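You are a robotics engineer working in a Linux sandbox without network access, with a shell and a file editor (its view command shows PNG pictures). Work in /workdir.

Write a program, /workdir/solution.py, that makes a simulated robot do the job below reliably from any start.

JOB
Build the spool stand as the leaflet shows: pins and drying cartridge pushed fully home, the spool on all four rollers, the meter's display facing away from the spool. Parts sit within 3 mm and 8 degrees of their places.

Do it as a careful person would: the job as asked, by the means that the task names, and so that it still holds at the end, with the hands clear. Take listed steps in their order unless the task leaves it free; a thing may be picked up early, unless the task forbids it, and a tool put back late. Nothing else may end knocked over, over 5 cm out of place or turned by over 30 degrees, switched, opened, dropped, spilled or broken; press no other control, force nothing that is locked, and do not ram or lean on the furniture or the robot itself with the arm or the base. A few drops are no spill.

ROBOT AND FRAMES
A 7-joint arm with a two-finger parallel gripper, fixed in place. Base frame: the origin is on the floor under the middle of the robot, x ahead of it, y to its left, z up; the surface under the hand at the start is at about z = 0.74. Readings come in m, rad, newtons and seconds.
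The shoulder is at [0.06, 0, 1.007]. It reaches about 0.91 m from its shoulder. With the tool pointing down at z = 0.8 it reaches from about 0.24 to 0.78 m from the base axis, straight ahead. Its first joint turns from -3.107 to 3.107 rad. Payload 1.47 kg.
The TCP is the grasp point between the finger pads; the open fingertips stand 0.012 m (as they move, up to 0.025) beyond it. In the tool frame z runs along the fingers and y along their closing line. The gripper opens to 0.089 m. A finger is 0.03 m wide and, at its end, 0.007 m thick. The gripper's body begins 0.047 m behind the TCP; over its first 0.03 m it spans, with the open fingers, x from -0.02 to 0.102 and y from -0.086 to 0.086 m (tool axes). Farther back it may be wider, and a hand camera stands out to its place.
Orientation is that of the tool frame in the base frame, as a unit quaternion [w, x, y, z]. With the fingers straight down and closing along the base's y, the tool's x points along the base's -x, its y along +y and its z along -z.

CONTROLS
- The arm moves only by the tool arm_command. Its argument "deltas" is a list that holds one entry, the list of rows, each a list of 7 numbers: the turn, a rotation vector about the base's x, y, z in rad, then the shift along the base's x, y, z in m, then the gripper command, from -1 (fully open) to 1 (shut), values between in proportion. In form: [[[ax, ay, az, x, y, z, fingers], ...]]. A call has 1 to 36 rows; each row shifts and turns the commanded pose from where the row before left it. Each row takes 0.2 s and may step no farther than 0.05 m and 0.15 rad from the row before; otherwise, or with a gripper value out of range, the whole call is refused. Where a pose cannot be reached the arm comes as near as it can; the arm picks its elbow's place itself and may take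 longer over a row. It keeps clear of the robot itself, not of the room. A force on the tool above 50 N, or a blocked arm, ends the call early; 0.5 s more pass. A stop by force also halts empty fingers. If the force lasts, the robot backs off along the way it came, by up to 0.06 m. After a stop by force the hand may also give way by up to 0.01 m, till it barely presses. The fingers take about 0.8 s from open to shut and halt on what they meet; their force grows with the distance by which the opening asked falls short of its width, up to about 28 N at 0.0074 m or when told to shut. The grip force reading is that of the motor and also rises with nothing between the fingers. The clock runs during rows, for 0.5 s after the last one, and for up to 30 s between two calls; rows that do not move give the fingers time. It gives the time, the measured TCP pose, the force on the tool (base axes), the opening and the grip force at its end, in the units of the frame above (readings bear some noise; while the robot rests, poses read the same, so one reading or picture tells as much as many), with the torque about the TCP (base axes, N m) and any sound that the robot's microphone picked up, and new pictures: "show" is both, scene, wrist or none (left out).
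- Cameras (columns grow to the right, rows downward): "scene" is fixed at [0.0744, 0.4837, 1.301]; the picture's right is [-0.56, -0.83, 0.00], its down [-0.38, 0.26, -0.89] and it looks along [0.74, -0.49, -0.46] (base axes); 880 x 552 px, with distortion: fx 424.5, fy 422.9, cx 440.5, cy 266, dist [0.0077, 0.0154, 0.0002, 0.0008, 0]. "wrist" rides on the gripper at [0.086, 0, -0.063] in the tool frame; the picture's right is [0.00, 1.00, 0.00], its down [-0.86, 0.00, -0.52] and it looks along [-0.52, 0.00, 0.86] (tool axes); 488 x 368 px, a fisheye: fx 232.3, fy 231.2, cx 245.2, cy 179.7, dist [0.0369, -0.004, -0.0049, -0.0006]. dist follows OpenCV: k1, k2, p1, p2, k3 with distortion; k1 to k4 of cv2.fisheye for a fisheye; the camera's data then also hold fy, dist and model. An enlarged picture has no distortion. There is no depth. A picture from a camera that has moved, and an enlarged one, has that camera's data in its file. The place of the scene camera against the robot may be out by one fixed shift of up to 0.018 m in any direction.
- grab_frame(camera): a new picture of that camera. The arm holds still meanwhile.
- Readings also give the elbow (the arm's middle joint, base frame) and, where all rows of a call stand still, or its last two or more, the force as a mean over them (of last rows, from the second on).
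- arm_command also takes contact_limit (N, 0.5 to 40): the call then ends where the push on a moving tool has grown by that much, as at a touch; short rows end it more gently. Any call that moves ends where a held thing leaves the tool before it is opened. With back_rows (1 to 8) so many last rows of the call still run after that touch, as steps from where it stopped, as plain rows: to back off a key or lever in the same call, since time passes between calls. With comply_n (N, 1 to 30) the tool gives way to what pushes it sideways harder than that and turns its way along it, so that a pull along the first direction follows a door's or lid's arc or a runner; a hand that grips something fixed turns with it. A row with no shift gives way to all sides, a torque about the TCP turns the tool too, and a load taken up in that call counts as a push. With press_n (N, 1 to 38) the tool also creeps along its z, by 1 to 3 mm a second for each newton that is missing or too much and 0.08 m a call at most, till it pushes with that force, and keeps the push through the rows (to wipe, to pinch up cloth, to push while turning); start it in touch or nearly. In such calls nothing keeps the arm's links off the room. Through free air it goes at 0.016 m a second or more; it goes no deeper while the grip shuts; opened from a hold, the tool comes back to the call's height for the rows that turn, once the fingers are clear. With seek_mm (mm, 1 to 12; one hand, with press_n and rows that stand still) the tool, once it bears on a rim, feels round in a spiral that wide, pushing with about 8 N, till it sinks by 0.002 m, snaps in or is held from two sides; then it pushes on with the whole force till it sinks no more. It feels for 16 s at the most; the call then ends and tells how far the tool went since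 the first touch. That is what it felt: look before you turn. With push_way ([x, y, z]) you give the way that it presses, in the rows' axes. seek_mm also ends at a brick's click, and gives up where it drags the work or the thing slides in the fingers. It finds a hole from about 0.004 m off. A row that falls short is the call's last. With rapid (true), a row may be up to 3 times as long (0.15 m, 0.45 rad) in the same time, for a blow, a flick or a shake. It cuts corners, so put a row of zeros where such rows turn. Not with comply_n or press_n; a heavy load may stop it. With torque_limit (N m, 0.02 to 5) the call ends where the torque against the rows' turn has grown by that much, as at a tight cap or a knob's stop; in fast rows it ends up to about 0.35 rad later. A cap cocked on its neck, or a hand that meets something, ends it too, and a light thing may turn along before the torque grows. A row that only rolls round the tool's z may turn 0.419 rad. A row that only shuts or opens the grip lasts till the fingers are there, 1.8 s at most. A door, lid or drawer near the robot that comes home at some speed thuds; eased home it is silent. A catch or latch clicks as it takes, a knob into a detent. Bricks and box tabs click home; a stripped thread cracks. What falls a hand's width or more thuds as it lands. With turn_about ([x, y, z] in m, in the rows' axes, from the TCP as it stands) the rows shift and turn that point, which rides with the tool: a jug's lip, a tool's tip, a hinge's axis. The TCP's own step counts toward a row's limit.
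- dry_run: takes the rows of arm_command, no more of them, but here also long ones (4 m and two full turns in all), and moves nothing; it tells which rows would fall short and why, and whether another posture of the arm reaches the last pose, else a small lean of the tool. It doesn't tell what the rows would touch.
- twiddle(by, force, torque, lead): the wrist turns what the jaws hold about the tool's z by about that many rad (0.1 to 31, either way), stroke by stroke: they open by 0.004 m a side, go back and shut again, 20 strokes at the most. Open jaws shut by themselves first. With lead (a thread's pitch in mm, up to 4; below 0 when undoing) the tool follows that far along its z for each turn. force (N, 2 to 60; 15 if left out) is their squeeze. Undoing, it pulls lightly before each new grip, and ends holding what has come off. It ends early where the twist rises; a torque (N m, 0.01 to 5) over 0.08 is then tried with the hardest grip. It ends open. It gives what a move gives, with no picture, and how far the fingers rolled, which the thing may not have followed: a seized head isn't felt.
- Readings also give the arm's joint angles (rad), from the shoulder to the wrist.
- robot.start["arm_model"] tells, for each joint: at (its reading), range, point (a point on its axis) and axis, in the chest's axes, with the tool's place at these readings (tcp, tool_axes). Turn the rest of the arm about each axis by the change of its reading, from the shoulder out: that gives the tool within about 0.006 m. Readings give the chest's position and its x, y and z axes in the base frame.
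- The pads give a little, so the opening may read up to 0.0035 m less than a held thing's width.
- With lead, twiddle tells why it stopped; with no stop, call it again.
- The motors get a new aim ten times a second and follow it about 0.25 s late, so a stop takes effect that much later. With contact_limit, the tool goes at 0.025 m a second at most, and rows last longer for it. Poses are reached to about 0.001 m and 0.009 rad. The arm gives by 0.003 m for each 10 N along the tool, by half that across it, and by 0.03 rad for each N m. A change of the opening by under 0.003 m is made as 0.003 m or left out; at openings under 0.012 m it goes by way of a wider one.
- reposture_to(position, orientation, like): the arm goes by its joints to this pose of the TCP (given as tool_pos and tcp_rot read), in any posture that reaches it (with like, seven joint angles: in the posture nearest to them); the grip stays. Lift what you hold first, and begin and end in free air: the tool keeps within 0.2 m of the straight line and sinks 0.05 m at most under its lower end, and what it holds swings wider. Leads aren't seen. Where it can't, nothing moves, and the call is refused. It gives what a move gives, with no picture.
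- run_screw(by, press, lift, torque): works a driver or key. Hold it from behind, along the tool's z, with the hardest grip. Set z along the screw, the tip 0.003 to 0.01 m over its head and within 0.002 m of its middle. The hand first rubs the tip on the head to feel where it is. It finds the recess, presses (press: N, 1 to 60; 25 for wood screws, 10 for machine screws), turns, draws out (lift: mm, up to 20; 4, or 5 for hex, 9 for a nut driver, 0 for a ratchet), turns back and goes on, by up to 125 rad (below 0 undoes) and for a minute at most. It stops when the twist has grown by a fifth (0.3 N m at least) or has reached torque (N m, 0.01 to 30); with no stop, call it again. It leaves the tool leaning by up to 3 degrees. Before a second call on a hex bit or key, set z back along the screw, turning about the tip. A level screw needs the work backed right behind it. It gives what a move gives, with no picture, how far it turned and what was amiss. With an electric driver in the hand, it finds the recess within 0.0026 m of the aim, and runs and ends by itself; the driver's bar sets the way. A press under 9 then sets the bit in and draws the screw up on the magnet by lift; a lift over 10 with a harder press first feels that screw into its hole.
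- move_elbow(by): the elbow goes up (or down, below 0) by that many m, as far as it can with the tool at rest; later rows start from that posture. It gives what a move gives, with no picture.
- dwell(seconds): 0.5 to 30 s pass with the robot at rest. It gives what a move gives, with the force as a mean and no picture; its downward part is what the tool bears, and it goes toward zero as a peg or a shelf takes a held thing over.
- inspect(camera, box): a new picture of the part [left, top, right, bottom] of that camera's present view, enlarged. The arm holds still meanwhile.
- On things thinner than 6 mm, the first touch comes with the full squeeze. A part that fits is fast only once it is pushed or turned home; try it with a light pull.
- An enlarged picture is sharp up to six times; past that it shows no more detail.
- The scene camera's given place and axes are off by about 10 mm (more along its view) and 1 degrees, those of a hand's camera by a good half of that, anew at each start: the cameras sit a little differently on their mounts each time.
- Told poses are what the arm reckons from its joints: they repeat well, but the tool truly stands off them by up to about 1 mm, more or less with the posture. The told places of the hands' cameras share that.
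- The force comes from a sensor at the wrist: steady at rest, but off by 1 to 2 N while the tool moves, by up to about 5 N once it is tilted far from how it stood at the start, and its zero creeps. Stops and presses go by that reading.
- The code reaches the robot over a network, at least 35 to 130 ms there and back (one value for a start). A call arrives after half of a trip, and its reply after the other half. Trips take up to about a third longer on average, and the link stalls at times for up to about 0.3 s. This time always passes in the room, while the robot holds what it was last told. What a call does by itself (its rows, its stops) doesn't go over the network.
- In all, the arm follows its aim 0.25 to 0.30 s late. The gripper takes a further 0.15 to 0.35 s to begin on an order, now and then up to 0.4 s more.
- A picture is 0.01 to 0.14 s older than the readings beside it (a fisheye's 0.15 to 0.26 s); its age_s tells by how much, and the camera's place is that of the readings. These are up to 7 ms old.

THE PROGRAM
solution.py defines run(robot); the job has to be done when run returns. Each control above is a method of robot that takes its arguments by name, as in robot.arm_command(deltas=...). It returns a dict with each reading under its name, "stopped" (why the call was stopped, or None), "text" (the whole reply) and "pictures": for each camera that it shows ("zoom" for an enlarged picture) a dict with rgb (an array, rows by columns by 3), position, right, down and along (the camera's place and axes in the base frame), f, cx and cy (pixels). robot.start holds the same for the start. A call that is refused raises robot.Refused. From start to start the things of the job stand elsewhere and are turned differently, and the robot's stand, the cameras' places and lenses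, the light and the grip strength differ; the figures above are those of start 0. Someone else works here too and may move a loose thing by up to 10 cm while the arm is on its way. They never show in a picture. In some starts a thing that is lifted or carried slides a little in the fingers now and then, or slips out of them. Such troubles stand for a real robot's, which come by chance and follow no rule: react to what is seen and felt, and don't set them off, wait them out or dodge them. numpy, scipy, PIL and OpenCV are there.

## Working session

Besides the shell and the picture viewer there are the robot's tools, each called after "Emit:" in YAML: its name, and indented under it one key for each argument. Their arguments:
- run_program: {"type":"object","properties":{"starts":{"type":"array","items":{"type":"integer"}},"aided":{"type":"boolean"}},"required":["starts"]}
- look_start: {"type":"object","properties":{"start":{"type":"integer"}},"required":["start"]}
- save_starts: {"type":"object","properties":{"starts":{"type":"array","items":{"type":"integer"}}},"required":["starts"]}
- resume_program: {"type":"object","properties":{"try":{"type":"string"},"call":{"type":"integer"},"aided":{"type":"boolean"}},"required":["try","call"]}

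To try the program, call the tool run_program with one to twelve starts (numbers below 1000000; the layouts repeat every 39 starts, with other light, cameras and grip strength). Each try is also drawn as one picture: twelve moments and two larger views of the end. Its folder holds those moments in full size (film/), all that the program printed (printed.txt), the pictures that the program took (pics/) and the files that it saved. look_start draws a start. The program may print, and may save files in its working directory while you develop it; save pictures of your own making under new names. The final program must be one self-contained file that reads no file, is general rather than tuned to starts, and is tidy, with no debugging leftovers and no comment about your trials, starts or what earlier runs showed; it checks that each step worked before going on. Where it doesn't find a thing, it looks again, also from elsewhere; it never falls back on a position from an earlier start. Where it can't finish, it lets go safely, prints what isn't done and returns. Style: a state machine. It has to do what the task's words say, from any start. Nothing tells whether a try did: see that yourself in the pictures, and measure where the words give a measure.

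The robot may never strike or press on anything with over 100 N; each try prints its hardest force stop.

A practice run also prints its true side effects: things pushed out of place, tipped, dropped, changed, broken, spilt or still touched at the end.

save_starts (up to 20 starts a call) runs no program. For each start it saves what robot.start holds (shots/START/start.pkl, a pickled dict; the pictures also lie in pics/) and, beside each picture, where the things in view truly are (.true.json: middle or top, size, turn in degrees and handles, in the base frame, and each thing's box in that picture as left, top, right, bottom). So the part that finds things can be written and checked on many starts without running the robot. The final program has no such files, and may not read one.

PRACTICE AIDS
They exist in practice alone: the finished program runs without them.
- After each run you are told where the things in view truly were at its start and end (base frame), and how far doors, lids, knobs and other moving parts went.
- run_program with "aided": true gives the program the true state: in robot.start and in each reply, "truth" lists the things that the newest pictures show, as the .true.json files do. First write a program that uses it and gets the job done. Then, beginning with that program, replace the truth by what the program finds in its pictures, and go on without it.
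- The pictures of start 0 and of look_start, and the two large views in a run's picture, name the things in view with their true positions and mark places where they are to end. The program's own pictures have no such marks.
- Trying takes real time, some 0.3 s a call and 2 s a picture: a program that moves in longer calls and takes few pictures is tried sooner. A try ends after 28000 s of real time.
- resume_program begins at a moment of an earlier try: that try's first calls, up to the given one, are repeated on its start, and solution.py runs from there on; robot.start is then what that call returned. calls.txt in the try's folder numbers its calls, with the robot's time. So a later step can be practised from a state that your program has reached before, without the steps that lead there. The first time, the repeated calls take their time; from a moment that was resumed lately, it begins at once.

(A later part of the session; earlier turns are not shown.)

```bash
cd /workdir; cat src/f_world.py
```

```text
# ---------------------------------------------------------------- the work place and ways through it

FAR = 0.02
STAND_OFF = 0.05
HOVER = 0.012
REGRASP = 20


class Thing:
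    """A loose part: it lies in one of its usual ways (settled), perhaps in its holder, or anyhow."""

    def __init__(self, kind, T, settled=False, stored=False):
        self.kind, self.T, self.settled, self.stored = kind, T, settled, stored

    def holder(self):
        return [(self.kind.holder, level(self.T[:3, 3], heading(self.T[:3, 0])))] if self.stored else []


def backed(T, distance):
    """A tool pose drawn back along the fingers."""
    return moved(T, -distance * T[:3, 2])


def lean_cost(T):
    lean = angle(T[:3, 2], -Z)
    return (lean / 0.55) ** 2 if lean < 1.2 else math.inf


def gap_between(shape, T, solids):
    """The least distance, up to FAR, from a shape to the table and to some solids."""
    least = min(FAR, apply(T, shape.hull)[:, 2].min() - TABLE)
    for other, place in solids:
        there = inv(place) @ T
        if least > 0 and norm(apply(there, shape.middle) - other.middle) < shape.radius + other.radius + FAR:
            for a, b, b_in_a in ((other, shape, there), (shape, other, inv(there))):
                points = apply(b_in_a, b.sparse)
                points = points[((points > a.hull.min(0) - FAR) & (points < a.hull.max(0) + FAR)).all(1)]
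                least = a.gaps(points, FAR).min(initial=least) if len(points) else least
    return least


class Relief:
    """A height map of the table and some solids, all grown by a margin."""
    CELL = 0.003
    STEPS = np.arange(-1.2, 1.2, CELL) + CELL / 2

    def __init__(self, solids, margin):
        self.heights = np.full((len(self.STEPS),) * 2, TABLE + margin)
        for shape, T in solids:
            for corners, planes in zip(shape.corners, shape.planes):
                corners, (a, b, c, d) = apply(T, corners), (planes @ inv(T)).T
                xs, ys = map(slice, self.cells(corners.min(0) - margin), self.cells(corners.max(0) + margin) + 1)
                c = np.where(abs(c) < 1e-6, 1e-6, c)
                z = (margin - d - self.STEPS[xs, None, None] * a - self.STEPS[ys, None] * b) / c
                top, bottom = z[..., c > 0].min(-1), z[..., c < 0].max(-1)
                self.heights[xs, ys] = np.maximum(self.heights[xs, ys], np.where(top > bottom, top, 0))

    def cells(self, points):
        return np.clip(np.round((points[..., :2] - self.STEPS[0]) / self.CELL), 0, len(self.STEPS) - 1).astype(int)

    def under(self, points):
        cells = self.cells(points)
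        return self.heights[cells[..., 0], cells[..., 1]]


class World:
    """Where things are believed to be, and where the hand can go among them."""

    def __init__(self, chain):
        self.chain = chain
        self.base = self.leaflet = self.table = None
        self.loose, self.empty_holders, self.bare_spots = [], [], []
        self.seated = {}

    def built(self, without=None):
        """The base and the parts on it, as shapes with their poses."""
        parts = [(step.kind.shape, self.base @ self.seated[step.name]) for step in STEPS
                 if step.name in self.seated and step is not without]
        return [] if self.base is None else [(BASE, self.base)] + parts

    def solids(self):
        leaflet = [] if self.leaflet is None else [(LEAFLET, self.leaflet)]
        holders = [holder for thing in self.loose for holder in thing.holder()] + self.empty_holders
        return leaflet + self.built() + holders + [(thing.kind.shape, thing.T) for thing in self.loose]

    def partly_in(self, step, T):
        """Whether a part at T has entered the seat of a step."""
        goal = self.goal(step)
        way, offset = goal[:3, 0] if step.kind.pushed else -Z, (goal - T)[:3, 3]
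        return norm(np.cross(offset, way)) < 0.003 and offset @ way < step.kind.entry - 0.003

    def over_base(self, point):
        return bool((abs(apply(inv(self.base), point)[:2]) < [0.07, 0.11]).all())

    def over_table(self, point, margin=0.0):
        return cv2.pointPolygonTest(self.table, (float(point[0]), float(point[1])), True) > margin

    def goal(self, step):
        """Where a step's part belongs; the cartridge goes by where the spool really sits."""
        if step.kind is CARTRIDGE and "spool" in self.seated:
            return self.base @ self.seated["spool"] @ inv(STEPS[-2].seat) @ step.seat
        return self.base @ step.seat

    def hides(self, point, eye):
        """Whether something tall stands in or near a line of sight."""
        return any(shape.crosses(apply(inv(T), [point]), apply(inv(T), eye), 0.3, 0.015)[0]
                   for shape, T in self.solids() if shape in (LEAFLET, SPOOL.shape, GUIDE.shape))

    def gaps(self, T, opening, solids):
        hand = hand_shapes(round(opening / MM))
        return gap_between(hand.fingers, T, solids), gap_between(hand.bulk, T, solids)

    def strain(self, T, opening, back):
        """The cost of working at a tool pose that is come to from a little way back; infinite if it can't be."""
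        if apply(T, hand_shapes(round(opening / MM)).fingers.hull)[:, 2].min() < TABLE + 0.5 * MM:
            return math.inf
        postures = [self.chain.solve(near, spare=0.05) for near in (moved(T, back + Z * 0.03), moved(T, back), T)]
        if any(joints is None for joints in postures):
            return math.inf
        solids = self.solids()
        fingers, bulk = np.min([self.gaps(moved(T, back * t), opening, solids) for t in (0, 0.5, 1)], axis=0)
        if fingers < 0.3 * MM or bulk < 1.5 * MM:
            return math.inf
        twisted, stretched = (postures[-1][6] / 3) ** 4, max(0, 1.0 - postures[-1][3])
        tight = fingers < 0.8 * MM or bulk < 3 * MM or not all(self.chain.has_spare(j, 0.17) for j in postures)
        blind = self.hides(apply(T, Z * 0.025), apply(T, MOUNT[:3, 3]))
        return 0.3 * twisted + 0.5 * stretched + 0.6 * (1 - bulk / FAR) ** 2 + 0.6 * blind + 4 * tight

    def cheapest(self, poses, opening, back=lambda T: -STAND_OFF * T[:3, 2], limit=math.inf):
        """Of some tool poses, the best one to work at and its cost; no pose if all cost more than the limit."""
        best = None
        for T in sorted(poses, key=lean_cost):
            if lean_cost(T) >= limit:
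                break
            cost = lean_cost(T) + self.strain(T, opening, back(T))
            if cost < limit:
                best, limit = T, cost
        return best, (math.inf if best is None else limit)

    def placing(self, kind, goal, held, opening, limit=math.inf):
        """The best tool pose that brings a part, held so in the hand, to a goal."""
        way = goal[:3, 0] if kind.pushed else -Z
        return self.cheapest([goal @ twin @ inv(held) for twin in kind.twins], opening,
                             lambda T: -way * (kind.entry + HOVER), limit)

    def grasping(self, thing, goal):
        """The best grip that takes a part, its tool pose, and the cost, which is high if it can't go on to a goal."""
        kind, best, limit = thing.kind, (None, None), math.inf
        upright = kind.like(thing.T, level((0, 0, 0), heading(thing.T[:3, 0])))
        for grip in kind.grips:
            T, cost = self.cheapest([upright @ twin @ grip.T for twin in kind.twins], grip.opening, limit=limit - grip.cost)
            if T is not None:
                cost += grip.cost
                cost += min(REGRASP, self.placing(kind, goal, inv(grip.T), grip.opening, limit - cost)[1])
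                if cost < limit:
                    best, limit = (grip, T), cost
        return *best, limit

    def drawing(self):
        """A short, free slide for the base, if the places where the hand has to work on it are barely within reach."""
        points = apply(self.base, np.array([(*GUIDE_SOCKET, 0), (*METER_SOCKET, 0), (95, HUB_Y, 0)]) * MM)
        way = max((self.chain.shoulder - points) * [1, 1, 0], key=norm)
        relief = Relief([(shape, T) for shape, T in self.solids() if shape not in (BASE, LEAFLET)], FAR)
        shifts = [turn(Z * yaw) @ unit(way) * length for length in (0.035, 0.025) for yaw in (0, -0.5, 0.5)]
        free = (shift for shift in shifts if relief.under(apply(self.base, BASE.sparse) + shift).max() < TABLE + FAR + MM)
        return next(free, None) if norm(way) > 0.695 else None

    def layings(self, kind, held, opening):
        """Ways to lay a held part on bare table: the part as it would lie, and the tool's pose."""
        handy = unit(self.base[:3, 3] * [1, 1, 0]) * 0.45
        spots = [spot for spot in self.bare_spots if norm(spot[:2]) > 0.33
                 and all(norm((spot - thing.T[:3, 3])[:2]) > 0.05 + thing.kind.shape.radius for thing in self.loose)]
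        for spot in sorted(spots, key=lambda spot: norm((spot - handy)[:2]))[:24:4]:
            for rest in kind.rests:
                for yaw in np.radians(np.arange(0, 360, 45)):
                    goals = [level(spot + Z * rest.height * MM, yaw) @ pose(rest.rotation) @ level((0, 0, 0), flip)
                             for flip in ((0, math.pi) if kind is METER else (0,))]
                    T = self.cheapest([goal @ twin @ inv(held) for goal in goals for twin in kind.twins], opening)[0]
                    if T is not None and gap_between(kind.shape, moved(T @ held, Z * FAR), self.solids()) > 0.01:
                        yield Thing(kind, T @ held, True), T

    def turning(self, start, roll, goal):
        """The tool's turn to a goal, from the last joint's angle roll: about the upright, and in its own axes."""
        joints = self.chain.solve(goal, spare=0)
        spin = wrap(self.chain.bearing(goal[:3, 3]) - self.chain.bearing(start[:3, 3])) - (joints[6] - roll)
        D = goal[:3, :3] @ start[:3, :3].T
        spin += wrap(math.atan2(D[1, 0] - D[0, 1], D[0, 0] + D[1, 1]) - spin)
        return spin, turn_of(start[:3, :3].T @ turn(-Z * spin) @ goal[:3, :3])

    def route(self, start, roll, goal, opening, load):
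        """Poses that lead up, across and down to a goal, as low as is clear."""
        solids, (spin, rest) = self.solids(), self.turning(start, roll, goal)

        def clear(T, margin, laden):
            carried = gap_between(load[0], T @ load[1], solids) if load and laden else FAR
            return min(carried, *self.gaps(T, opening, solids)) > margin

        def over(T, height):
            places = [np.r_[T[:2, 3] - pull * unit(T[:2, 3]), height] for pull in (0, 0.03, 0.06, 0.1, 0.15)]
            return next((place for place in places if norm(place - T[:3, 3]) < 0.01
                         or self.chain.solve(pose(T[:3, :3], place), spare=0.05) is not None), places[2])

        lowest = max(start[2, 3], goal[2, 3])
        for height in np.arange(lowest, max(lowest, 1.12) + 0.01, 0.025):
            a, b = over(start, height), over(goal, height)
            count = 1 + int(max(norm(b - a) / 0.035, (abs(spin) + norm(rest)) / 0.135))
            across = []
            for t in np.linspace(0, 1, count + 1):
                place = a + t * (b - a)
                place[:2] *= max(1.0, min(0.32, norm(a[:2]), norm(b[:2])) / norm(place[:2]))
                across.append(pose(turn(Z * spin * t) @ start[:3, :3] @ turn(rest * t), place))
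            if (all(clear(T, 0.015, True) for T in across)
                    and all(clear(T, 0, norm((T - start)[:2, 3]) > MM) for T in between(start, across[0], 0.02))
                    and all(clear(T, 0, True) for T in between(across[-1], goal, 0.02))):
                return across + [goal]
        return None

    def low_route(self, start, roll, goal, opening, load):
        """Poses that carry a load just over the table, round or over what is in the way, so that it can't fall far."""
        relief, (spin, rest) = Relief(self.solids(), 0.008), self.turning(start, roll, goal)
        hand, way, turned = hand_shapes(round(opening / MM)), (goal - start)[:3, 3], abs(spin) + norm(rest)
        shares = np.linspace(0, 1, 8 + int(max(norm(way) / 0.005, turned / 0.05)))
        rotations = np.array([turn(Z * spin * t) @ start[:3, :3] @ turn(rest * t) for t in shares])
        points = np.vstack([hand.fingers.sparse, hand.bulk.sparse, apply(load[1], load[0].sparse)])
        points = points @ rotations.transpose(0, 2, 1)
        ways = []
        for bow, skew in [(0, 1), *itertools.product(norm(way) * np.linspace(-0.6, 0.6, 10), (0.6, 1, 1.7))]:
            places = start[:3, 3] + np.outer(shares, way)
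            places += np.outer(bow * np.sin(math.pi * shares ** skew), unit(np.cross(Z, way)))
            least = (relief.under(points + places[:, None]) - points[..., 2]).max(1) + 0.003
            least[[0, -1]] = np.maximum(least[[0, -1]], places[[0, -1], 2])
            run = np.r_[0, np.cumsum(np.maximum(norm(np.diff(places[:, :2], axis=0), axis=1), 0.05 * turned * shares[1]))]
            places[:, 2] = (least - 1.5 * abs(run[:, None] - run)).max(1)
            rows = np.maximum(norm(np.diff(places, axis=0), axis=1) / 0.018, turned * shares[1] / 0.13)
            risk = (places[:, 2] + points[..., 2].min(1) - TABLE) * [1 if self.over_table(p, 0.1) else 3 for p in places]
            ways.append((rows @ risk[1:], places, np.r_[0, np.cumsum(rows)]))
        for _, places, rows in sorted(ways, key=lambda way: way[0]):
            picks = np.interp(np.linspace(0, rows[-1], 2 + int(rows[-1])), rows, shares)
            path = [pose(turn(Z * spin * t) @ start[:3, :3] @ turn(rest * t), [np.interp(t, shares, c) for c in places.T])
                    for t in picks]
            if all(self.chain.solve(T, spare=0.03) is not None for T in path):
                return between(start, path[0], 0.008) + path + [goal]
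        return None
```

```bash
cd /workdir; cat src/h_job.py
```

```text
# ---------------------------------------------------------------- the job

SQUEEZE = 0.0028


class Job:
    """A state machine: each state is a method that returns the next one."""

    def __init__(self, robot):
        self.arm = Arm(robot)
        self.eyes = Eyes(self.arm)
        self.world = World(self.arm.chain)
        self.step = self.thing = self.grip = self.target = self.held = self.short = None
        self.tries = Counter()

    def run(self):
        state = self.locate
        while state:
            state = self.perform(state)

    def perform(self, state):
        try:
            return state()
        except self.arm.robot.Refused as refusal:
            print(f"The robot refused a call: {refusal}")
            self.arm.aim = self.arm.tool
            if not self.again("refusal", 3):
                return self.report
            return self.locate if self.world.table is None else self.survey

    def again(self, what, most):
        """Counts an attempt at something within the present step; tells whether it is still allowed."""
        key = (what, self.step and self.step.name)
        self.tries[key] += 1
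        return self.tries[key] <= most

    @property
    def kind(self):
        return self.step.kind

    @property
    def way(self):
        """The direction in which the present part goes into its seat."""
        return self.world.goal(self.step)[:3, 0] if self.kind.pushed else -Z

    # ------------------------------------------------------------ moving and looking

    def travel(self, goal, low=False):
        arm, world = self.arm, self.world
        if goal is None or arm.chain.solve(goal, spare=0.02) is None:
            return False
        trip = arm.aim, arm.joints[6], goal, arm.opening, None if self.held is None else (self.kind.shape, self.held)
        path = low and world.low_route(*trip) or world.route(*trip)
        if path is None or not arm.move(*path[:-1]):
            return False
        arm.raise_elbow()
        distance, turned = apart(arm.tool, path[-2])
        if distance > 0.0018 or turned > 0.03:
            arm.aim = arm.tool
        return max(distance, turned) < 0.04 and (max(apart(arm.aim, goal)) < MM or arm.move(goal, contact_limit=8))

    def face(self, point, distance, yaws=(0, -1, 1, -2, 2), suits=lambda eye: True):
        """Aims the camera at a point, from a side (yaws count from straight out) with a free line of sight."""
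        poses = [viewpoint(point, heading(point) + yaw, tilt, distance) for yaw in yaws for tilt in (0, 0.26, 0.52, 0.78)]
        poses = [T for T in poses if suits(eye := apply(T, MOUNT[:3, 3])) and not self.world.hides(point, eye)]
        return self.travel(self.world.cheapest(poses, self.arm.opening, lambda T: np.zeros(3))[0])

    def overviews(self, middle, turns):
        """Pictures of the table from high up, round about a point."""
        views = []
        radius = norm(middle[:2])
        outward = math.atan((radius - max(0.47, radius - 0.14)) / 0.46)
        for yaw in heading(middle) + np.array(turns):
            point = np.array([radius * math.cos(yaw), radius * math.sin(yaw), TABLE])
            if self.travel(viewpoint(point, yaw, 0.54 + outward, 0.46 / math.cos(outward))):
                views.append(self.eyes.frame())
        return views

    def carried(self, view):
        return [] if self.held is None else [(self.kind.shape, view.tool @ self.held)]

    def sight_base(self, view, reach=0.008):
        """Brings the base's pose up to date from a picture, if it is still about where it was."""
        world = self.world
        fit = best_fit([view], BASE, fan(flat(world.base), 2, 2), spread([4, 4, 0.5], [0.15, 0.15, 1.5]), reach,
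                       world.built()[1:] + self.carried(view), keep=2)
        if fit.score > GOOD_FIT:
            world.base = fit.T
        return fit.score > GOOD_FIT

    def sight_fitted(self, view, step):
        """The pose of a step's part from a picture, if it is in its seat or on the way in; else None."""
        kind, goal = step.kind, self.world.goal(step)
        way = goal[:3, 0] if kind.pushed else -Z
        guesses = [moved(goal, -way * short) for short in np.arange(0, kind.entry, 0.006)]
        slack = [4, kind.play, kind.play] if kind.pushed else [kind.play, kind.play, 3]
        fit = best_fit([view], kind.shape, guesses, doubt(kind, goal, slack, 1.5, goal[:3, :3]), 0.004,
                       self.world.built(step) + self.carried(view), keep=2)
        return kind.like(fit.T, goal) if fit.score > GOOD_FIT else None

    def sight_held(self, view):
        """Brings the held part's pose in the hand up to date from a picture; it may have slid between the pads."""
        kind, T, axes = self.kind, view.tool @ self.held, view.tool[:3, :3]
        others = self.world.built()
        fit = best_fit([view], kind.shape, [T], doubt(kind, T, [0.7, 0.3, 1.2], [0.7, 1, 0.7], axes), 0.002, others)
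        loose = doubt(kind, T, [6, 0.5, 6], [1.5, 8, 1.5], axes)
        for half, step, reach in ((4, 2, 0.004), (48, 6, 0.02)):
            if fit.sharp < 0.8:
                slid = best_fit([view], kind.shape, fan(T, half, step, axes[:, 1]), loose, reach, others, keep=4)
                fit = slid if slid.score > fit.score + 0.08 else fit
        if fit.score > GOOD_FIT:
            self.held = inv(view.tool) @ kind.like(fit.T, T)
        return fit.score > GOOD_FIT

    def sight_seat(self, view):
        """Brings up to date what the present part is fitted to: the base, or for the cartridge the spool."""
        if self.kind is not CARTRIDGE:
            return self.sight_base(view)
        T = self.sight_fitted(view, STEPS[-2])
        if T is not None:
            self.world.seated["spool"] = inv(self.world.base) @ T
        return T is not None

    def seat_view(self, margin):
        part = self.arm.tool @ self.held if self.held is not None else self.world.goal(self.step)
        ends = part[:3, 3], self.world.goal(self.step)[:3, 3]
        return self.eyes.zoom(np.mean(ends, axis=0), self.kind.shape.radius + margin + norm(ends[1] - ends[0]) / 2)

    def holding(self):
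        return abs(self.arm.opening - self.grip.width) < 0.003 and self.arm.reading["grip_force"] > 4

    def tool_short_of_seat(self, distance):
        goal = self.kind.like(self.world.goal(self.step), self.arm.aim @ self.held)
        return moved(goal @ inv(self.held), -self.way * distance)

    def way_left(self):
        """How far the held part still is from its seat, along its way in."""
        return (self.world.goal(self.step)[:3, 3] - apply(self.arm.tool, self.held[:3, 3])) @ self.way

    # ------------------------------------------------------------ states: finding things

    def locate(self):
        """Rises into the working posture and looks for the base."""
        arm, world = self.arm, self.world
        views = [View(p, table_gain(p["rgb"], self.eyes.gain)) for p in arm.robot.start["pictures"].values()]
        patches = [(area, *point) for view in views for point, area in blobs(view, [BLUE], 15) if area > 3000]
        middle = np.array(max(patches)[1:]) if patches else arm.tool[:3, 3]
        middle = np.r_[unit(middle[:2]) * np.clip(norm(middle[:2]), 0.45, 0.7), TABLE]
        high = viewpoint(np.r_[unit(middle[:2]) * 0.47, TABLE], heading(middle), 0.54, 0.46)
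        arm.reposture(high, arm.chain.solve(high))
        for yaw in (0, -0.6, 0.6, -1.2, 1.2):
            world.base = find_base(self.overviews(middle, [yaw]), [])
            if world.base is not None:
                return self.calibrate
        return self.give_up

    def calibrate(self):
        """Views the base from several sides to learn how the camera sits on the hand."""
        middle = self.world.base[:3, 3] + Z * 0.02
        views = [self.eyes.zoom(middle, 0.14) for yaw in (-2, -0.7, 0.7, 2) if self.face(middle, 0.3, [yaw])]
        base = self.eyes.calibrate(views, self.world.base)
        if base is None:
            return self.locate if self.again("calibrate", 3) else self.give_up
        self.world.base = base
        return self.survey

    def survey(self):
        """Looks over the whole table: finds the base again, and every part that is still to be fitted."""
        world = self.world
        if not self.again("survey", 6):
            return self.give_up
        wide = self.tries["survey", self.step and self.step.name] > 2
        views = self.overviews(world.base[:3, 3], (0.9, 0.45, 0, -0.45, -0.9) if wide else (0.5, 0, -0.5))
        base = find_base(views, self.carried(views[0])) if views else None
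        if base is None or (table := map_table(views)) is None:
            return self.survey
        world.table, world.bare_spots, leaflet = table
        world.leaflet = world.leaflet if leaflet is None else leaflet
        if apart(base, world.base)[0] > 0.006 or apart(base, world.base)[1] > 0.04:
            world.base, middle = base, base[:3, 3] + Z * 0.02
            if self.face(middle, 0.33):
                self.sight_base(self.eyes.zoom(middle, 0.14), 0.02)
        for kind in KINDS:
            self.take_stock(kind, views)
        return self.choose if self.held is None else self.carry

    def take_stock(self, kind, views):
        """Forgets the parts of a kind that are gone from their places, and looks closely at new ones."""
        world = self.world
        screens = [] if world.leaflet is None else [(LEAFLET, world.leaflet)]
        spots = [(point, view) for view in views for point, area in blobs(view, kind.tones, kind.stored.height)
                 if kind.areas[0] < area < kind.areas[1] and world.over_table(point, -0.02)
                 and view.shows(point[None], screens + self.carried(view))[0]]
        near = 0.01 + 0.6 * kind.shape.radius
        world.loose = [thing for thing in world.loose if thing.kind is not kind
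                       or any(norm((point - thing.T[:3, 3])[:2]) < near for point, _ in spots)]
        wanted = sum(step.kind is kind and step.name not in world.seated for step in STEPS)
        wanted -= self.held is not None and self.kind is kind
        tried = []
        for point, view in sorted(spots, key=lambda spot: (-sum(norm(p - spot[0]) < near for p, _ in spots),
                                                           norm(spot[0] - spot[1].eye))):
            parts = world.built()[1:] + [(thing.kind.shape, thing.T) for thing in world.loose]
            if sum(thing.kind is kind for thing in world.loose) >= wanted or len(tried) > wanted + 3:
                break
            if all(norm(point - p) > near for p in tried) and view.shows(point[None], parts)[0]:
                tried.append(point)
                self.examine(kind, point)

    def examine(self, kind, point):
        """Looks closely for a part near a point, and notes it if it is there."""
        world = self.world
        if not self.face(point, 0.24 + kind.shape.radius):
            return
        views = [self.eyes.zoom(point, 0.025 + 1.3 * kind.shape.radius)]
        floors = [TABLE] + [TABLE + PLATE_Z * MM] * world.over_base(point)
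        thing = identify(views, kind, point, floors, world.built() + self.carried(views[0]))
        if thing and kind is METER:
            point, face = thing.T[:3, 3], thing.T[:3, 1]
            if not self.face(point, 0.22, np.arange(-2.8, 2.9, 0.4), lambda eye: abs(unit(eye - point) @ face) > 0.48):
                return
            views.append(self.eyes.zoom(point, 0.04))
            thing = identify(views, kind, point, floors, world.built())
            if thing and not display_agrees(views[1], thing.T):
                thing.T = thing.T @ level((0, 0, 0), math.pi)
        if thing and all(apart(thing.T, T)[0] > 0.008 for shape, T in world.solids() if shape is kind.shape):
            world.loose.append(thing)

    # ------------------------------------------------------------ states: taking a part

    def choose(self):
        """Takes up the leaflet's next step, and picks the part and the grip for it."""
        world = self.world
        self.step = next((step for step in STEPS if step.name not in world.seated), None)
        if self.step is None:
            return self.review if self.again("review", 2) else self.park
        if not world.seated and self.again("draw", 1) and world.drawing() is not None:
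            return self.draw_base
        goal = world.goal(self.step)
        things = [thing for thing in world.loose if thing.kind is self.kind]
        entered = [thing for thing in things if world.partly_in(self.step, thing.T)]
        if entered and self.kind.pushed:
            world.loose.remove(entered[0])
            return self.check
        plans = [(*world.grasping(thing, goal), thing) for thing in things]
        if not plans or min(plan[2] for plan in plans) == math.inf:
            world.loose = [thing for thing in world.loose if thing not in things]
            return self.survey
        self.grip, self.target, _, self.thing = min(plans, key=lambda plan: plan[2] + apart(plan[3].T, goal)[0])
        return self.reach

    def draw_base(self):
        """Takes the empty base by a pair of forks and slides it a little nearer."""
        arm, world = self.arm, self.world
        opening, shift = BASE_GRIPS[0].opening, world.drawing()
        T = world.cheapest([world.base @ grip.T for grip in BASE_GRIPS], opening)[0]
        arm.set_opening(opening)
        if T is not None and self.travel(backed(T, STAND_OFF)):
            if arm.move(T, step=0.015, contact_limit=4):
                arm.set_opening(BASE_GRIPS[0].width - SQUEEZE)
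                arm.shift(shift, step=0.005, contact_limit=15)
                arm.set_opening(opening)
            arm.move(backed(arm.aim, STAND_OFF), step=0.015)
        return self.survey

    def reach(self):
        """Goes to just short of the part and looks at it again."""
        arm, thing = self.arm, self.thing
        arm.set_opening(self.grip.opening)
        if not self.again("reach", 10):
            return self.give_up
        if self.travel(backed(self.target, STAND_OFF)):
            view = self.eyes.zoom(thing.T[:3, 3], 0.012 + 1.2 * thing.kind.shape.radius)
            fit = refit([view], thing, self.world.built(), 0.012)
            if fit.score > GOOD_FIT:
                T = thing.kind.like(fit.T, thing.T)
                distance, turned = apart(T, thing.T)
                self.target, thing.T = T @ inv(thing.T) @ self.target, T
                return self.grasp if distance < 0.005 and turned < 0.08 else self.choose
        self.world.loose.remove(thing)
        return self.survey

    def grasp(self):
        """Closes on the part and lifts it out."""
        arm, thing = self.arm, self.thing
        self.world.loose.remove(thing)
        arm.move(backed(self.target, STAND_OFF - 0.005), self.target, step=0.015, contact_limit=4)
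        if apart(arm.tool, self.target)[0] < 0.003:
            arm.set_opening(self.grip.width - SQUEEZE)
            if self.holding():
                self.held = inv(self.target) @ thing.T
                self.world.empty_holders += thing.holder()
                return self.carry
            arm.set_opening(self.grip.opening)
        arm.move(backed(arm.aim, STAND_OFF), step=0.015)
        return self.survey

    def lost(self):
        """The part has left the fingers: looks for it."""
        print(f"The {self.kind.name} slipped out of the fingers.")
        self.held = None
        self.arm.set_opening(self.grip.opening)
        self.arm.shift(Z * 0.03)
        return self.survey

    # ------------------------------------------------------------ states: fitting a part

    def carry(self):
        """Brings the part over its seat and looks at both."""
        kind, world = self.kind, self.world
        if not self.holding():
            return self.lost
        if not self.again("carry", 8):
            return self.give_up
        home = world.placing(kind, world.goal(self.step), self.held, self.grip.opening)[0]
        if home is None:
            return self.set_down
        arrived = self.travel(moved(home, -self.way * (kind.entry + HOVER)), low=True)
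        if not self.holding():
            return self.lost
        if not arrived:
            return self.survey
        view = self.seat_view(0.05)
        if not self.sight_held(view):
            return self.set_down if self.holding() else self.lost
        return self.align if self.sight_seat(view) else self.survey

    def align(self):
        """Holds the part just before its seat and measures both once more."""
        self.arm.move(self.tool_short_of_seat(self.kind.entry + 0.005), step=0.015, contact_limit=5)
        if not self.holding():
            return self.lost
        view = self.seat_view(0.02)
        if self.sight_held(view) and self.sight_seat(view):
            return self.slide_in if self.kind.pushed else self.lower_in
        self.arm.shift(-self.way * HOVER)
        return self.carry

    def lower_in(self):
        """Lowers the part into its seat; where it stops on the rim, feels round for the opening."""
        arm, kind = self.arm, self.kind
        arm.move(self.tool_short_of_seat(kind.entry + 0.002), step=0.002)
        for _ in range(2):
            if self.way_left() > 0.0015:
                arm.move(self.tool_short_of_seat(-0.002), step=0.0015, contact_limit=4)
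        if self.way_left() > kind.entry - 0.003 and self.holding():
            arm.seek(-Z, 6, 3)
        for force in (4, 12):
            if 0.0015 < self.way_left() < kind.entry - 0.003:
                arm.shift(-Z * (self.way_left() + 0.002 + force * 0.0003), step=0.002, contact_limit=force)
        if not self.holding():
            return self.lost
        view = self.seat_view(0.02)
        self.sight_seat(view)
        self.sight_held(view)
        if self.way_left() < 0.0025:
            return self.release
        arm.shift(Z * (kind.entry + HOVER - self.way_left()), step=0.01)
        return self.carry

    def slide_in(self):
        """Pushes the part in from the side in stages, watching that what takes it is not pushed away.

        The first push is aimed a hair away from the base's middle, the way the base would yield.
        """
        arm, kind = self.arm, self.kind
        aside = self.world.base[:3, 1] * 0.008 * self.step.seat[1, 3]
        arm.move(moved(self.tool_short_of_seat(kind.entry + 0.002), aside))
        left = kind.entry
        for share in (0.22, 0.38, 0.3, 0.3):
            stage = max(left - share * kind.entry, -0.0005)
            arm.move(moved(self.tool_short_of_seat(stage), aside), step=0.004, contact_limit=6)
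            if not self.holding():
                return self.lost
            view = self.seat_view(0.02)
            self.sight_seat(view)
            self.sight_held(view)
            left, aside = self.way_left(), 0
            if left < 0.001 or left > stage + 0.003:
                break
        if left < kind.entry / 2:
            return self.release
        arm.shift(-self.way * (kind.entry - left + HOVER), step=0.005)
        return self.carry

    def release(self):
        arm = self.arm
        arm.set_opening(self.grip.opening)
        self.held = None
        arm.move(backed(arm.aim, 0.015), backed(arm.aim, STAND_OFF), step=0.015)
        return self.check

    def check(self):
        """Looks, from more sides if need be, whether the part sits where it belongs."""
        world, kind, step = self.world, self.kind, self.step
        T = None
        for yaws in (None, (0, -1, 1), (-2, 2)):
            if T is None and (yaws is None or self.face(world.goal(step)[:3, 3], 0.2 + kind.shape.radius, yaws)):
                world.seated[step.name] = inv(world.base) @ world.goal(step)
                view = self.seat_view(0.02)
                if self.sight_seat(view):
                    T = self.sight_fitted(view, step)
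                del world.seated[step.name]
        if T is None or not self.again("check", 8):
            return self.survey
        goal = world.goal(step)
        distance, turned = apart(T, goal)
        self.short = max(0.0, (goal - T)[:3, 3] @ self.way)
        if kind.pushed and world.partly_in(step, T):
            if self.again("first press", 1) or (self.short > 0.001 and self.again("press", 2)):
                return self.press_home
        if distance < 0.0025 and turned < 0.1:
            world.seated[step.name] = inv(world.base) @ T
            print(f"Fitted: {step.name}, {distance / MM:.1f} mm and {math.degrees(turned):.1f} degrees off.")
        else:
            world.loose.append(Thing(kind, T))
        return self.choose

    def press_home(self):
        """Squeezes the part and what takes it between the fingers, so that nothing else is pushed along."""
        arm, kind, way = self.arm, self.kind, self.way
        width, short, goal = kind.squeezes[0].width, self.short, self.world.goal(self.step)
        opening = min(WIDEST, width + short + 0.007)
        T = self.world.cheapest([moved(goal @ grip.T, -way * short / 2) for grip in kind.squeezes], opening)[0]
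        arm.set_opening(opening)
        if T is not None and self.travel(backed(T, STAND_OFF)):
            if arm.move(T, step=0.005, contact_limit=4):
                for left in np.arange(short - 0.002, 0, -0.003):
                    arm.move(moved(T, way * (short - left) / 2))
                    arm.set_opening(width + left + 0.002)
                arm.move(moved(T, way * short / 2))
                arm.set_opening(0)
                arm.set_opening(arm.opening + 0.007)
            arm.move(backed(arm.aim, STAND_OFF), step=0.015)
        return self.check

    def set_down(self):
        """Lays the part on the table so that it can be taken anew."""
        world, goal = self.world, self.world.goal(self.step)
        ways = world.layings(self.kind, self.held, self.grip.opening)
        T = next((T for thing, T in itertools.islice(ways, 30) if world.grasping(thing, goal)[2] < REGRASP), None)
        return self.survey if T is not None and self.again("set down", 3) and self.lay(T) else self.give_up

    def lay(self, T):
        """Lowers the held part at a tool pose until it touches, and lets go."""
        arm = self.arm
        if not self.travel(moved(T, Z * HOVER), low=True) and self.holding():
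            return False
        if self.holding():
            arm.shift(-Z * 2 * HOVER, step=0.002, contact_limit=3)
        self.release()
        return True

    # ------------------------------------------------------------ states: ending

    def review(self):
        """Looks at the finished stand from several sides, and takes up again any step that no view confirms."""
        world, doubted = self.world, list(STEPS)
        middle = apply(world.base, [0, 0, 0.06])
        for yaw in (0, -1, 1, -2, 2, -2.6, 2.6):
            if doubted and self.face(middle, 0.3, [yaw]) and self.sight_base(view := self.eyes.zoom(middle, 0.15)):
                poses = [(step, self.sight_fitted(view, step)) for step in doubted]
                doubted = [step for step, T in poses if T is None or apart(T, world.goal(step))[0] > 0.003]
        for step in doubted:
            del world.seated[step.name]
        return self.choose if doubted else self.park

    def give_up(self):
        """Lays down what the hand still holds."""
        if self.held is not None:
            ways = itertools.islice(self.world.layings(self.kind, self.held, self.grip.opening), 4)
            if not any(self.lay(T) for _, T in ways):
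                self.lay(moved(self.arm.aim, -Z * 0.02))
        return self.park

    def park(self):
        """Takes the hand up and away."""
        self.arm.shift(Z * np.clip(1.0 - self.arm.aim[2, 3], 0, 0.15))
        return self.report

    def report(self):
        missing = [step.name for step in STEPS if step.name not in self.world.seated]
        print("Not done: " + ", ".join(missing) + "." if missing else "The spool stand is built.")


def run(robot):
    Job(robot).run()
```

```bash
cd /workdir; cat src/g_eyes.py src/d_arm.py
```

```text
# ---------------------------------------------------------------- looking

GOOD_FIT, SURE_FIT = 0.85, 1.2
CELL = 0.01


class Eyes:
    """Takes pictures with the hand's camera."""

    def __init__(self, arm):
        self.arm = arm
        picture = arm.robot.start["pictures"]["wrist"]
        self.lens = Lens(picture)
        self.gain = table_gain(picture["rgb"], np.ones(3, np.float32))
        self.mount_error = np.eye(4)

    def view(self, picture):
        """The colour cast is taken from wide pictures only, as glare pales the table in close ones."""
        gain = table_gain(picture["rgb"], self.gain)
        self.gain = gain if picture.get("model") == "fisheye" else self.gain * gain[1] / self.gain[1]
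        return View(picture, self.gain, self.mount_error, self.arm.reading)

    def frame(self):
        return self.view(self.arm.robot.grab_frame(camera="wrist")["pictures"]["wrist"])

    def zoom(self, point, radius):
        there = apply(inv(self.arm.tool @ MOUNT @ self.mount_error), point)
        half = np.clip(self.lens.focal[0] * math.atan(radius / norm(there)), 24, self.lens.size[1] / 2 - 1)
        middle = np.clip(self.lens.project(there), half, self.lens.size - half)
        window = [int(v) for v in (*(middle - half), *(middle + half))]
        return self.view(self.arm.robot.inspect(camera="wrist", box=window)["pictures"]["zoom"])

    def calibrate(self, views, base):
        """Finds how the camera sits on its mount from views of the base, which lies flat; gives the base's pose."""
        def misses(x):
            each = [change(told @ twist(x[:6]) @ there, level((*x[6:8], TABLE), x[8])) for told, there in seen]
            return np.r_[np.ravel(each / np.repeat([0.0005, 0.003], 3)), x[:6] / np.repeat([0.008, 0.015], 3)]

        for reach in (0.03, 0.006):
            fits = [best_fit([view], BASE, fan(base, 4, 2), spread(20, 3), reach) for view in views]
            seen = [(view.told, inv(view.camera) @ fit.T) for view, fit in zip(views, fits) if fit.score > GOOD_FIT]
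            if len(seen) < 3:
                return None
            x = least_squares(misses, np.r_[np.zeros(6), base[:2, 3], heading(base[:3, 0])], loss="soft_l1").x
            self.mount_error, base = twist(x[:6]), level((*x[6:8], TABLE), x[8])
            for view in views:
                view.mount(self.mount_error)
        return base if abs(misses(x)).max() < 6 else None


def viewpoint(point, yaw, tilt, distance):
    """The tool pose that aims the camera at a point from the side of yaw, the fingers tilted away from the robot."""
    rotation = turn(unit(np.cross(point, Z)) * tilt) @ hand_down(yaw)
    return pose(rotation, point - rotation @ (MOUNT[:3, 3] + distance * MOUNT[:3, 2]))


def display_agrees(view, T):
    """Whether the meter's face towards the camera is light or dark, as it would be with the meter at T."""
    side = np.sign(apply(inv(T), view.eye)[1])
    face = np.array([(x, 7 * side, z) for x in np.linspace(-10, 10, 15) for z in np.linspace(0, 10, 8)]) * MM
    dark = sample(view.tone(BLACK), view.project(apply(T, face))[None]).mean()
    return (dark < 0.65) == (side < 0)


def blobs(view, tones, height):
    """Patches of some colours: where each would be at a height over the table, and its area in square mm."""
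    mask = (np.max([view.tone(tone) for tone in tones], axis=0) > 0.5).astype(np.uint8)
    if WHITE in tones or len(tones) > 1:
        mask = cv2.morphologyEx(mask, cv2.MORPH_CLOSE, np.ones((3, 3), np.uint8))
    _, _, stats, middles = cv2.connectedComponentsWithStats(mask)
    found = []
    for pixels, middle in zip(stats[1:, cv2.CC_STAT_AREA], middles[1:]):
        if pixels >= 8:
            point = view.on_level(middle, TABLE + height * MM)
            if norm(point[:2]) < 1.1:
                found.append((point, pixels / (view.scale(point) * MM) ** 2))
    return found


def chart(views, tone, points):
    """How much each point has a colour, as a mean over the views that show it."""
    shown = np.array([view.shows(points) for view in views])
    shares = [sample(view.tone(tone), view.project(points).reshape(-1, 10, 2)).ravel() for view in views]
    return (shown * shares).sum(0) / np.maximum(shown.sum(0), 1)


def map_table(views):
    """The table top's outline, spots with nothing near them, and the pose of the leaflet if it is seen."""
    steps = np.arange(-110, 110) * CELL
    points = np.stack([*np.meshgrid(steps, steps), np.full((len(steps),) * 2, TABLE)], -1)
    mat, paper = (chart(views, tone, points.reshape(-1, 3)).reshape(points.shape[:2]).astype(np.float32)
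                  for tone in (MAT, WHITE))
    top = cv2.morphologyEx((mat > 0.5).astype(np.uint8), cv2.MORPH_OPEN, np.ones((3, 3), np.uint8))
    count, labels, stats, _ = cv2.connectedComponentsWithStats(top)
    if count < 2:
        return None
    top = labels == 1 + stats[1:, cv2.CC_STAT_AREA].argmax()
    outline = cv2.convexHull(points[top][:, :2].astype(np.float32))
    edge = points[(cv2.dilate(top.astype(np.uint8), np.ones((5, 5))) > 0) & (cv2.dilate(paper, np.ones((5, 5))) > 0.6)]
    along = np.linspace(-0.2, 0.2, 15)
    marks = [(paper - mat, [(x, 0.012) for x in along]), (mat - paper, [(x, -0.012) for x in along]),
             (mat - paper, [(x, y) for x in (-0.25, -0.23, 0.23, 0.25) for y in (0, 0.01)])]
    best, leaflet = 1.5, None
    for yaw in np.radians(np.arange(0, 360, 2)):
        R = turn(Z * yaw)
        spots = edge[edge @ R[:, 1] > 0.6 * norm(edge[:, :2], axis=1)]
        if len(spots):
            score = sum(sample(image, (spots[:, None, :2] + np.array(offsets) @ R[:2, :2].T - steps[0]) / CELL).mean(1)
                        for image, offsets in marks)
            if score.max() > best:
                best, leaflet = score.max(), pose(R, spots[score.argmax()])
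    bare = cv2.distanceTransform(top.astype(np.uint8), cv2.DIST_L2, 3) * CELL > 0.06
    return outline, list(points[::3, ::3][bare[::3, ::3]]), leaflet


def flat(T):
    return level((*T[:2, 3], TABLE), heading(T[:3, 0]))


def find_base(views, others):
    patches = [(area, point, view) for view in views for point, area in blobs(view, [BLUE], 15) if area > 8000]
    if not patches:
        return None
    _, point, view = max(patches, key=lambda patch: patch[0])
    guesses = fan(level((*point[:2], TABLE)), 180, 6)
    fit = best_fit([view], BASE, guesses, spread([30, 30, 4], [0.5, 0.5, 5]), 0.04, others, keep=6)
    return flat(fit.T) if fit.score > 0.6 else None


def doubt(kind, T, shift, turns, axes=np.eye(3)):
    """The covariance of a part's pose; a round part is not let roll, as that can't be seen."""
    covariance = spread(shift, turns, axes)
    if kind.is_round:
        keep = np.eye(6)
        keep[3:, 3:] -= 0.999 * np.outer(T[:3, 0], T[:3, 0])
        covariance = keep @ covariance @ keep
    return covariance


def refit(views, thing, others, reach):
    """Fits a loose part anew near where it is believed to be."""
    slack = ([8, 8, 0.5], [0.1, 0.1, 6]) if thing.settled else ([8, 8, 6], [8, 8, 8])
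    return best_fit(views, thing.kind.shape, fan(thing.T, 8, 4), doubt(thing.kind, thing.T, *slack), reach,
                    others + thing.holder())


def identify(views, kind, point, floors, others):
    """The part near a point, in whichever way it rests on one of some levels; None if it isn't there."""
    ways = [(rest, floor) for floor in floors for rest in kind.rests] + [(kind.stored, TABLE)] * bool(kind.holder)
    guesses = []
    for rest, floor in ways:
        place = views[0].on_level(views[0].project(point), floor + rest.height * MM)
        poses = [pose(turn(Z * yaw) @ rest.rotation, place) for yaw in np.radians(np.arange(0, rest.period, 12))]
        fits = [Fit(views, kind.shape, T, doubt(kind, T, [20, 20, 0.5], [1, 1, 10]), others) for T in poses]
        fits.sort(key=lambda fit: -fit.slide(0.012 + 0.35 * kind.shape.radius).match)
        guesses += [Thing(kind, fit.T, True, rest is kind.stored and bool(kind.holder)) for fit in fits[:2]]
    found = sorted(((refit(views, thing, others, 0.005), thing) for thing in guesses), key=lambda pair: -pair[0].score)
    if found[0][0].score < SURE_FIT:
        askew = [Thing(kind, fit.T) for fit, _ in found[:4]]
        found += [(refit(views, thing, others, 0.016), thing) for thing in askew]
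    fit, thing = max(found, key=lambda pair: pair[0].score + 0.1 * pair[1].settled)
    thing.T = fit.T
    return thing if fit.score > GOOD_FIT else None


# ---------------------------------------------------------------- the arm

WIDEST = 0.0888


class Chain:
    """The arm's joints, used with the elbow up."""

    def __init__(self, start):
        model = start["arm_model"]
        chest = pose(np.array(start["chest axes"]).T, start["chest position"])
        self.zero, self.limits = np.array(model["at"]), np.array(model["range"])
        self.points = apply(chest, model["point"])
        self.axes = np.array([unit(chest[:3, :3] @ axis) for axis in model["axis"]])
        self.tool = chest @ pose(turn(turn_of(np.array(model["tool_axes"]).T)), model["tcp"])
        self.shoulder = self.points[1]

    def forward(self, joints):
        """The tool's pose, a point on each joint's axis, and those axes."""
        T, points, axes = np.eye(4), np.zeros((7, 3)), np.zeros((7, 3))
        for k, (point, axis, by) in enumerate(zip(self.points, self.axes, joints - self.zero)):
            points[k], axes[k] = apply(T, point), T[:3, :3] @ axis
            R = turn(axis * by)
            T = T @ pose(R, point - R @ point)
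        return T @ self.tool, points, axes

    def bearing(self, point):
        return heading(point - self.shoulder)

    def within_reach(self, T):
        return norm(T[:3, 3] - 0.247 * T[:3, 2] - self.shoulder) < 0.725 and norm(T[:2, 3]) > 0.25

    def has_spare(self, joints, spare):
        """Whether all joints have some travel (rad) left, and the arm is short of being stretched out."""
        travel = np.minimum(joints - self.limits[:, 0], self.limits[:, 1] - joints).min()
        return travel > spare and norm(self.forward(joints)[1][4] - self.shoulder) < 0.647 - 0.06 * spare

    def solve(self, T, spare=0.15):
        """Joint angles that reach a tool pose with some travel to spare, or None."""
        if not self.within_reach(T):
            return None
        joints = np.array([self.bearing(T[:3, 3] - 0.15 * T[:3, 2]), 0.1, 0, 2.1, 0, 1.0, 0])
        here = self.forward(joints)[0]
        x = swing(T[:3, 2], here[:3, 2]) @ T[:3, 0]
        joints[6] = math.atan2(x @ here[:3, 1], x @ here[:3, 0])
        free = [0, 1, 3, 4, 5, 6]
        for _ in range(25):
            here, points, axes = self.forward(joints)
            miss = change(here, T) * [1, 1, 1, 0.3, 0.3, 0.3]
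            if norm(miss) < 1e-3:
                joints[6] = wrap(joints[6])
                return joints if self.has_spare(joints, spare) else None
            rates = np.c_[np.cross(axes, here[:3, 3] - points), 0.3 * axes][free]
            step = np.linalg.solve(rates @ rates.T + 1e-4 * np.eye(6), rates @ miss)
            joints[free] += step / max(1.0, abs(step).max() / 0.5)
        return None


class Arm:
    """Moves the tool through poses and keeps track of the pose that it was last sent to."""

    def __init__(self, robot):
        self.robot = robot
        self.chain = Chain(robot.start)
        self.reading = robot.start
        self.aim = self.tool
        self.fingers = -1.0

    @property
    def tool(self):
        w, x, y, z = self.reading["tcp_rot"]
        return pose(Rotation.from_quat([x, y, z, w]).as_matrix(), self.reading["tool_pos"])

    @property
    def joints(self):
        return np.array(self.reading["joint angles"])

    @property
    def opening(self):
        return self.reading["opening"]

    @property
    def force(self):
        return np.array(self.reading["force"])

    def send(self, poses, **options):
        """Runs a row to each of the poses; tells whether all of them ran."""
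        for first in range(0, len(poses), 36):
            path, rows = [self.aim], []
            for T in poses[first:first + 36]:
                step = np.round(change(path[-1], T), 4)
                path.append(nudged(path[-1], step))
                rows.append([*step[3:].tolist(), *step[:3].tolist(), self.fingers])
            self.reading = self.robot.arm_command(deltas=[rows], **options)
            if self.reading["stopped"]:
                self.aim = self.nearest(path)
                return False
            self.aim = path[-1]
        return True

    def nearest(self, path):
        tool = self.tool
        poses = path[:1] + [T for a, b in zip(path, path[1:]) for T in between(a, b, apart(a, b)[0] / 10 + 1e-5, 0.01)]
        return min(poses, key=lambda T: norm(change(T, tool) * [1, 1, 1, 0.1, 0.1, 0.1]))

    def move(self, *goals, step=0.04, **options):
        poses = [T for a, b in zip((self.aim, *goals), goals) for T in between(a, b, step)]
        return self.send(poses + poses[-1:], **options)

    def seek(self, way, force, width):
        """Presses along a direction and feels round for the opening."""
        self.send([self.aim] * 3, press_n=force, seek_mm=width, push_way=way.tolist())
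        self.aim = self.tool

    def shift(self, way, **options):
        return self.move(moved(self.aim, way), **options)

    def set_opening(self, width):
        self.fingers = float(np.clip(1 - 2 * width / WIDEST, -1, 1))
        self.send([self.aim])

    def reposture(self, T, joints):
        x, y, z, w = Rotation.from_matrix(T[:3, :3]).as_quat().tolist()
        self.reading = self.robot.reposture_to(position=T[:3, 3].tolist(), orientation=[w, x, y, z],
                                               like=joints.tolist())
        self.aim = self.tool

    def raise_elbow(self):
        """Brings the elbow back up if it has swung to one side."""
        shoulder, wrist = self.chain.shoulder, self.chain.forward(self.joints)[1][4]
        if abs((self.reading["elbow"] - shoulder) @ unit(np.cross(wrist - shoulder, Z))) > 0.07:
            self.reading = self.robot.move_elbow(by=0.3)
            self.aim = self.tool
```

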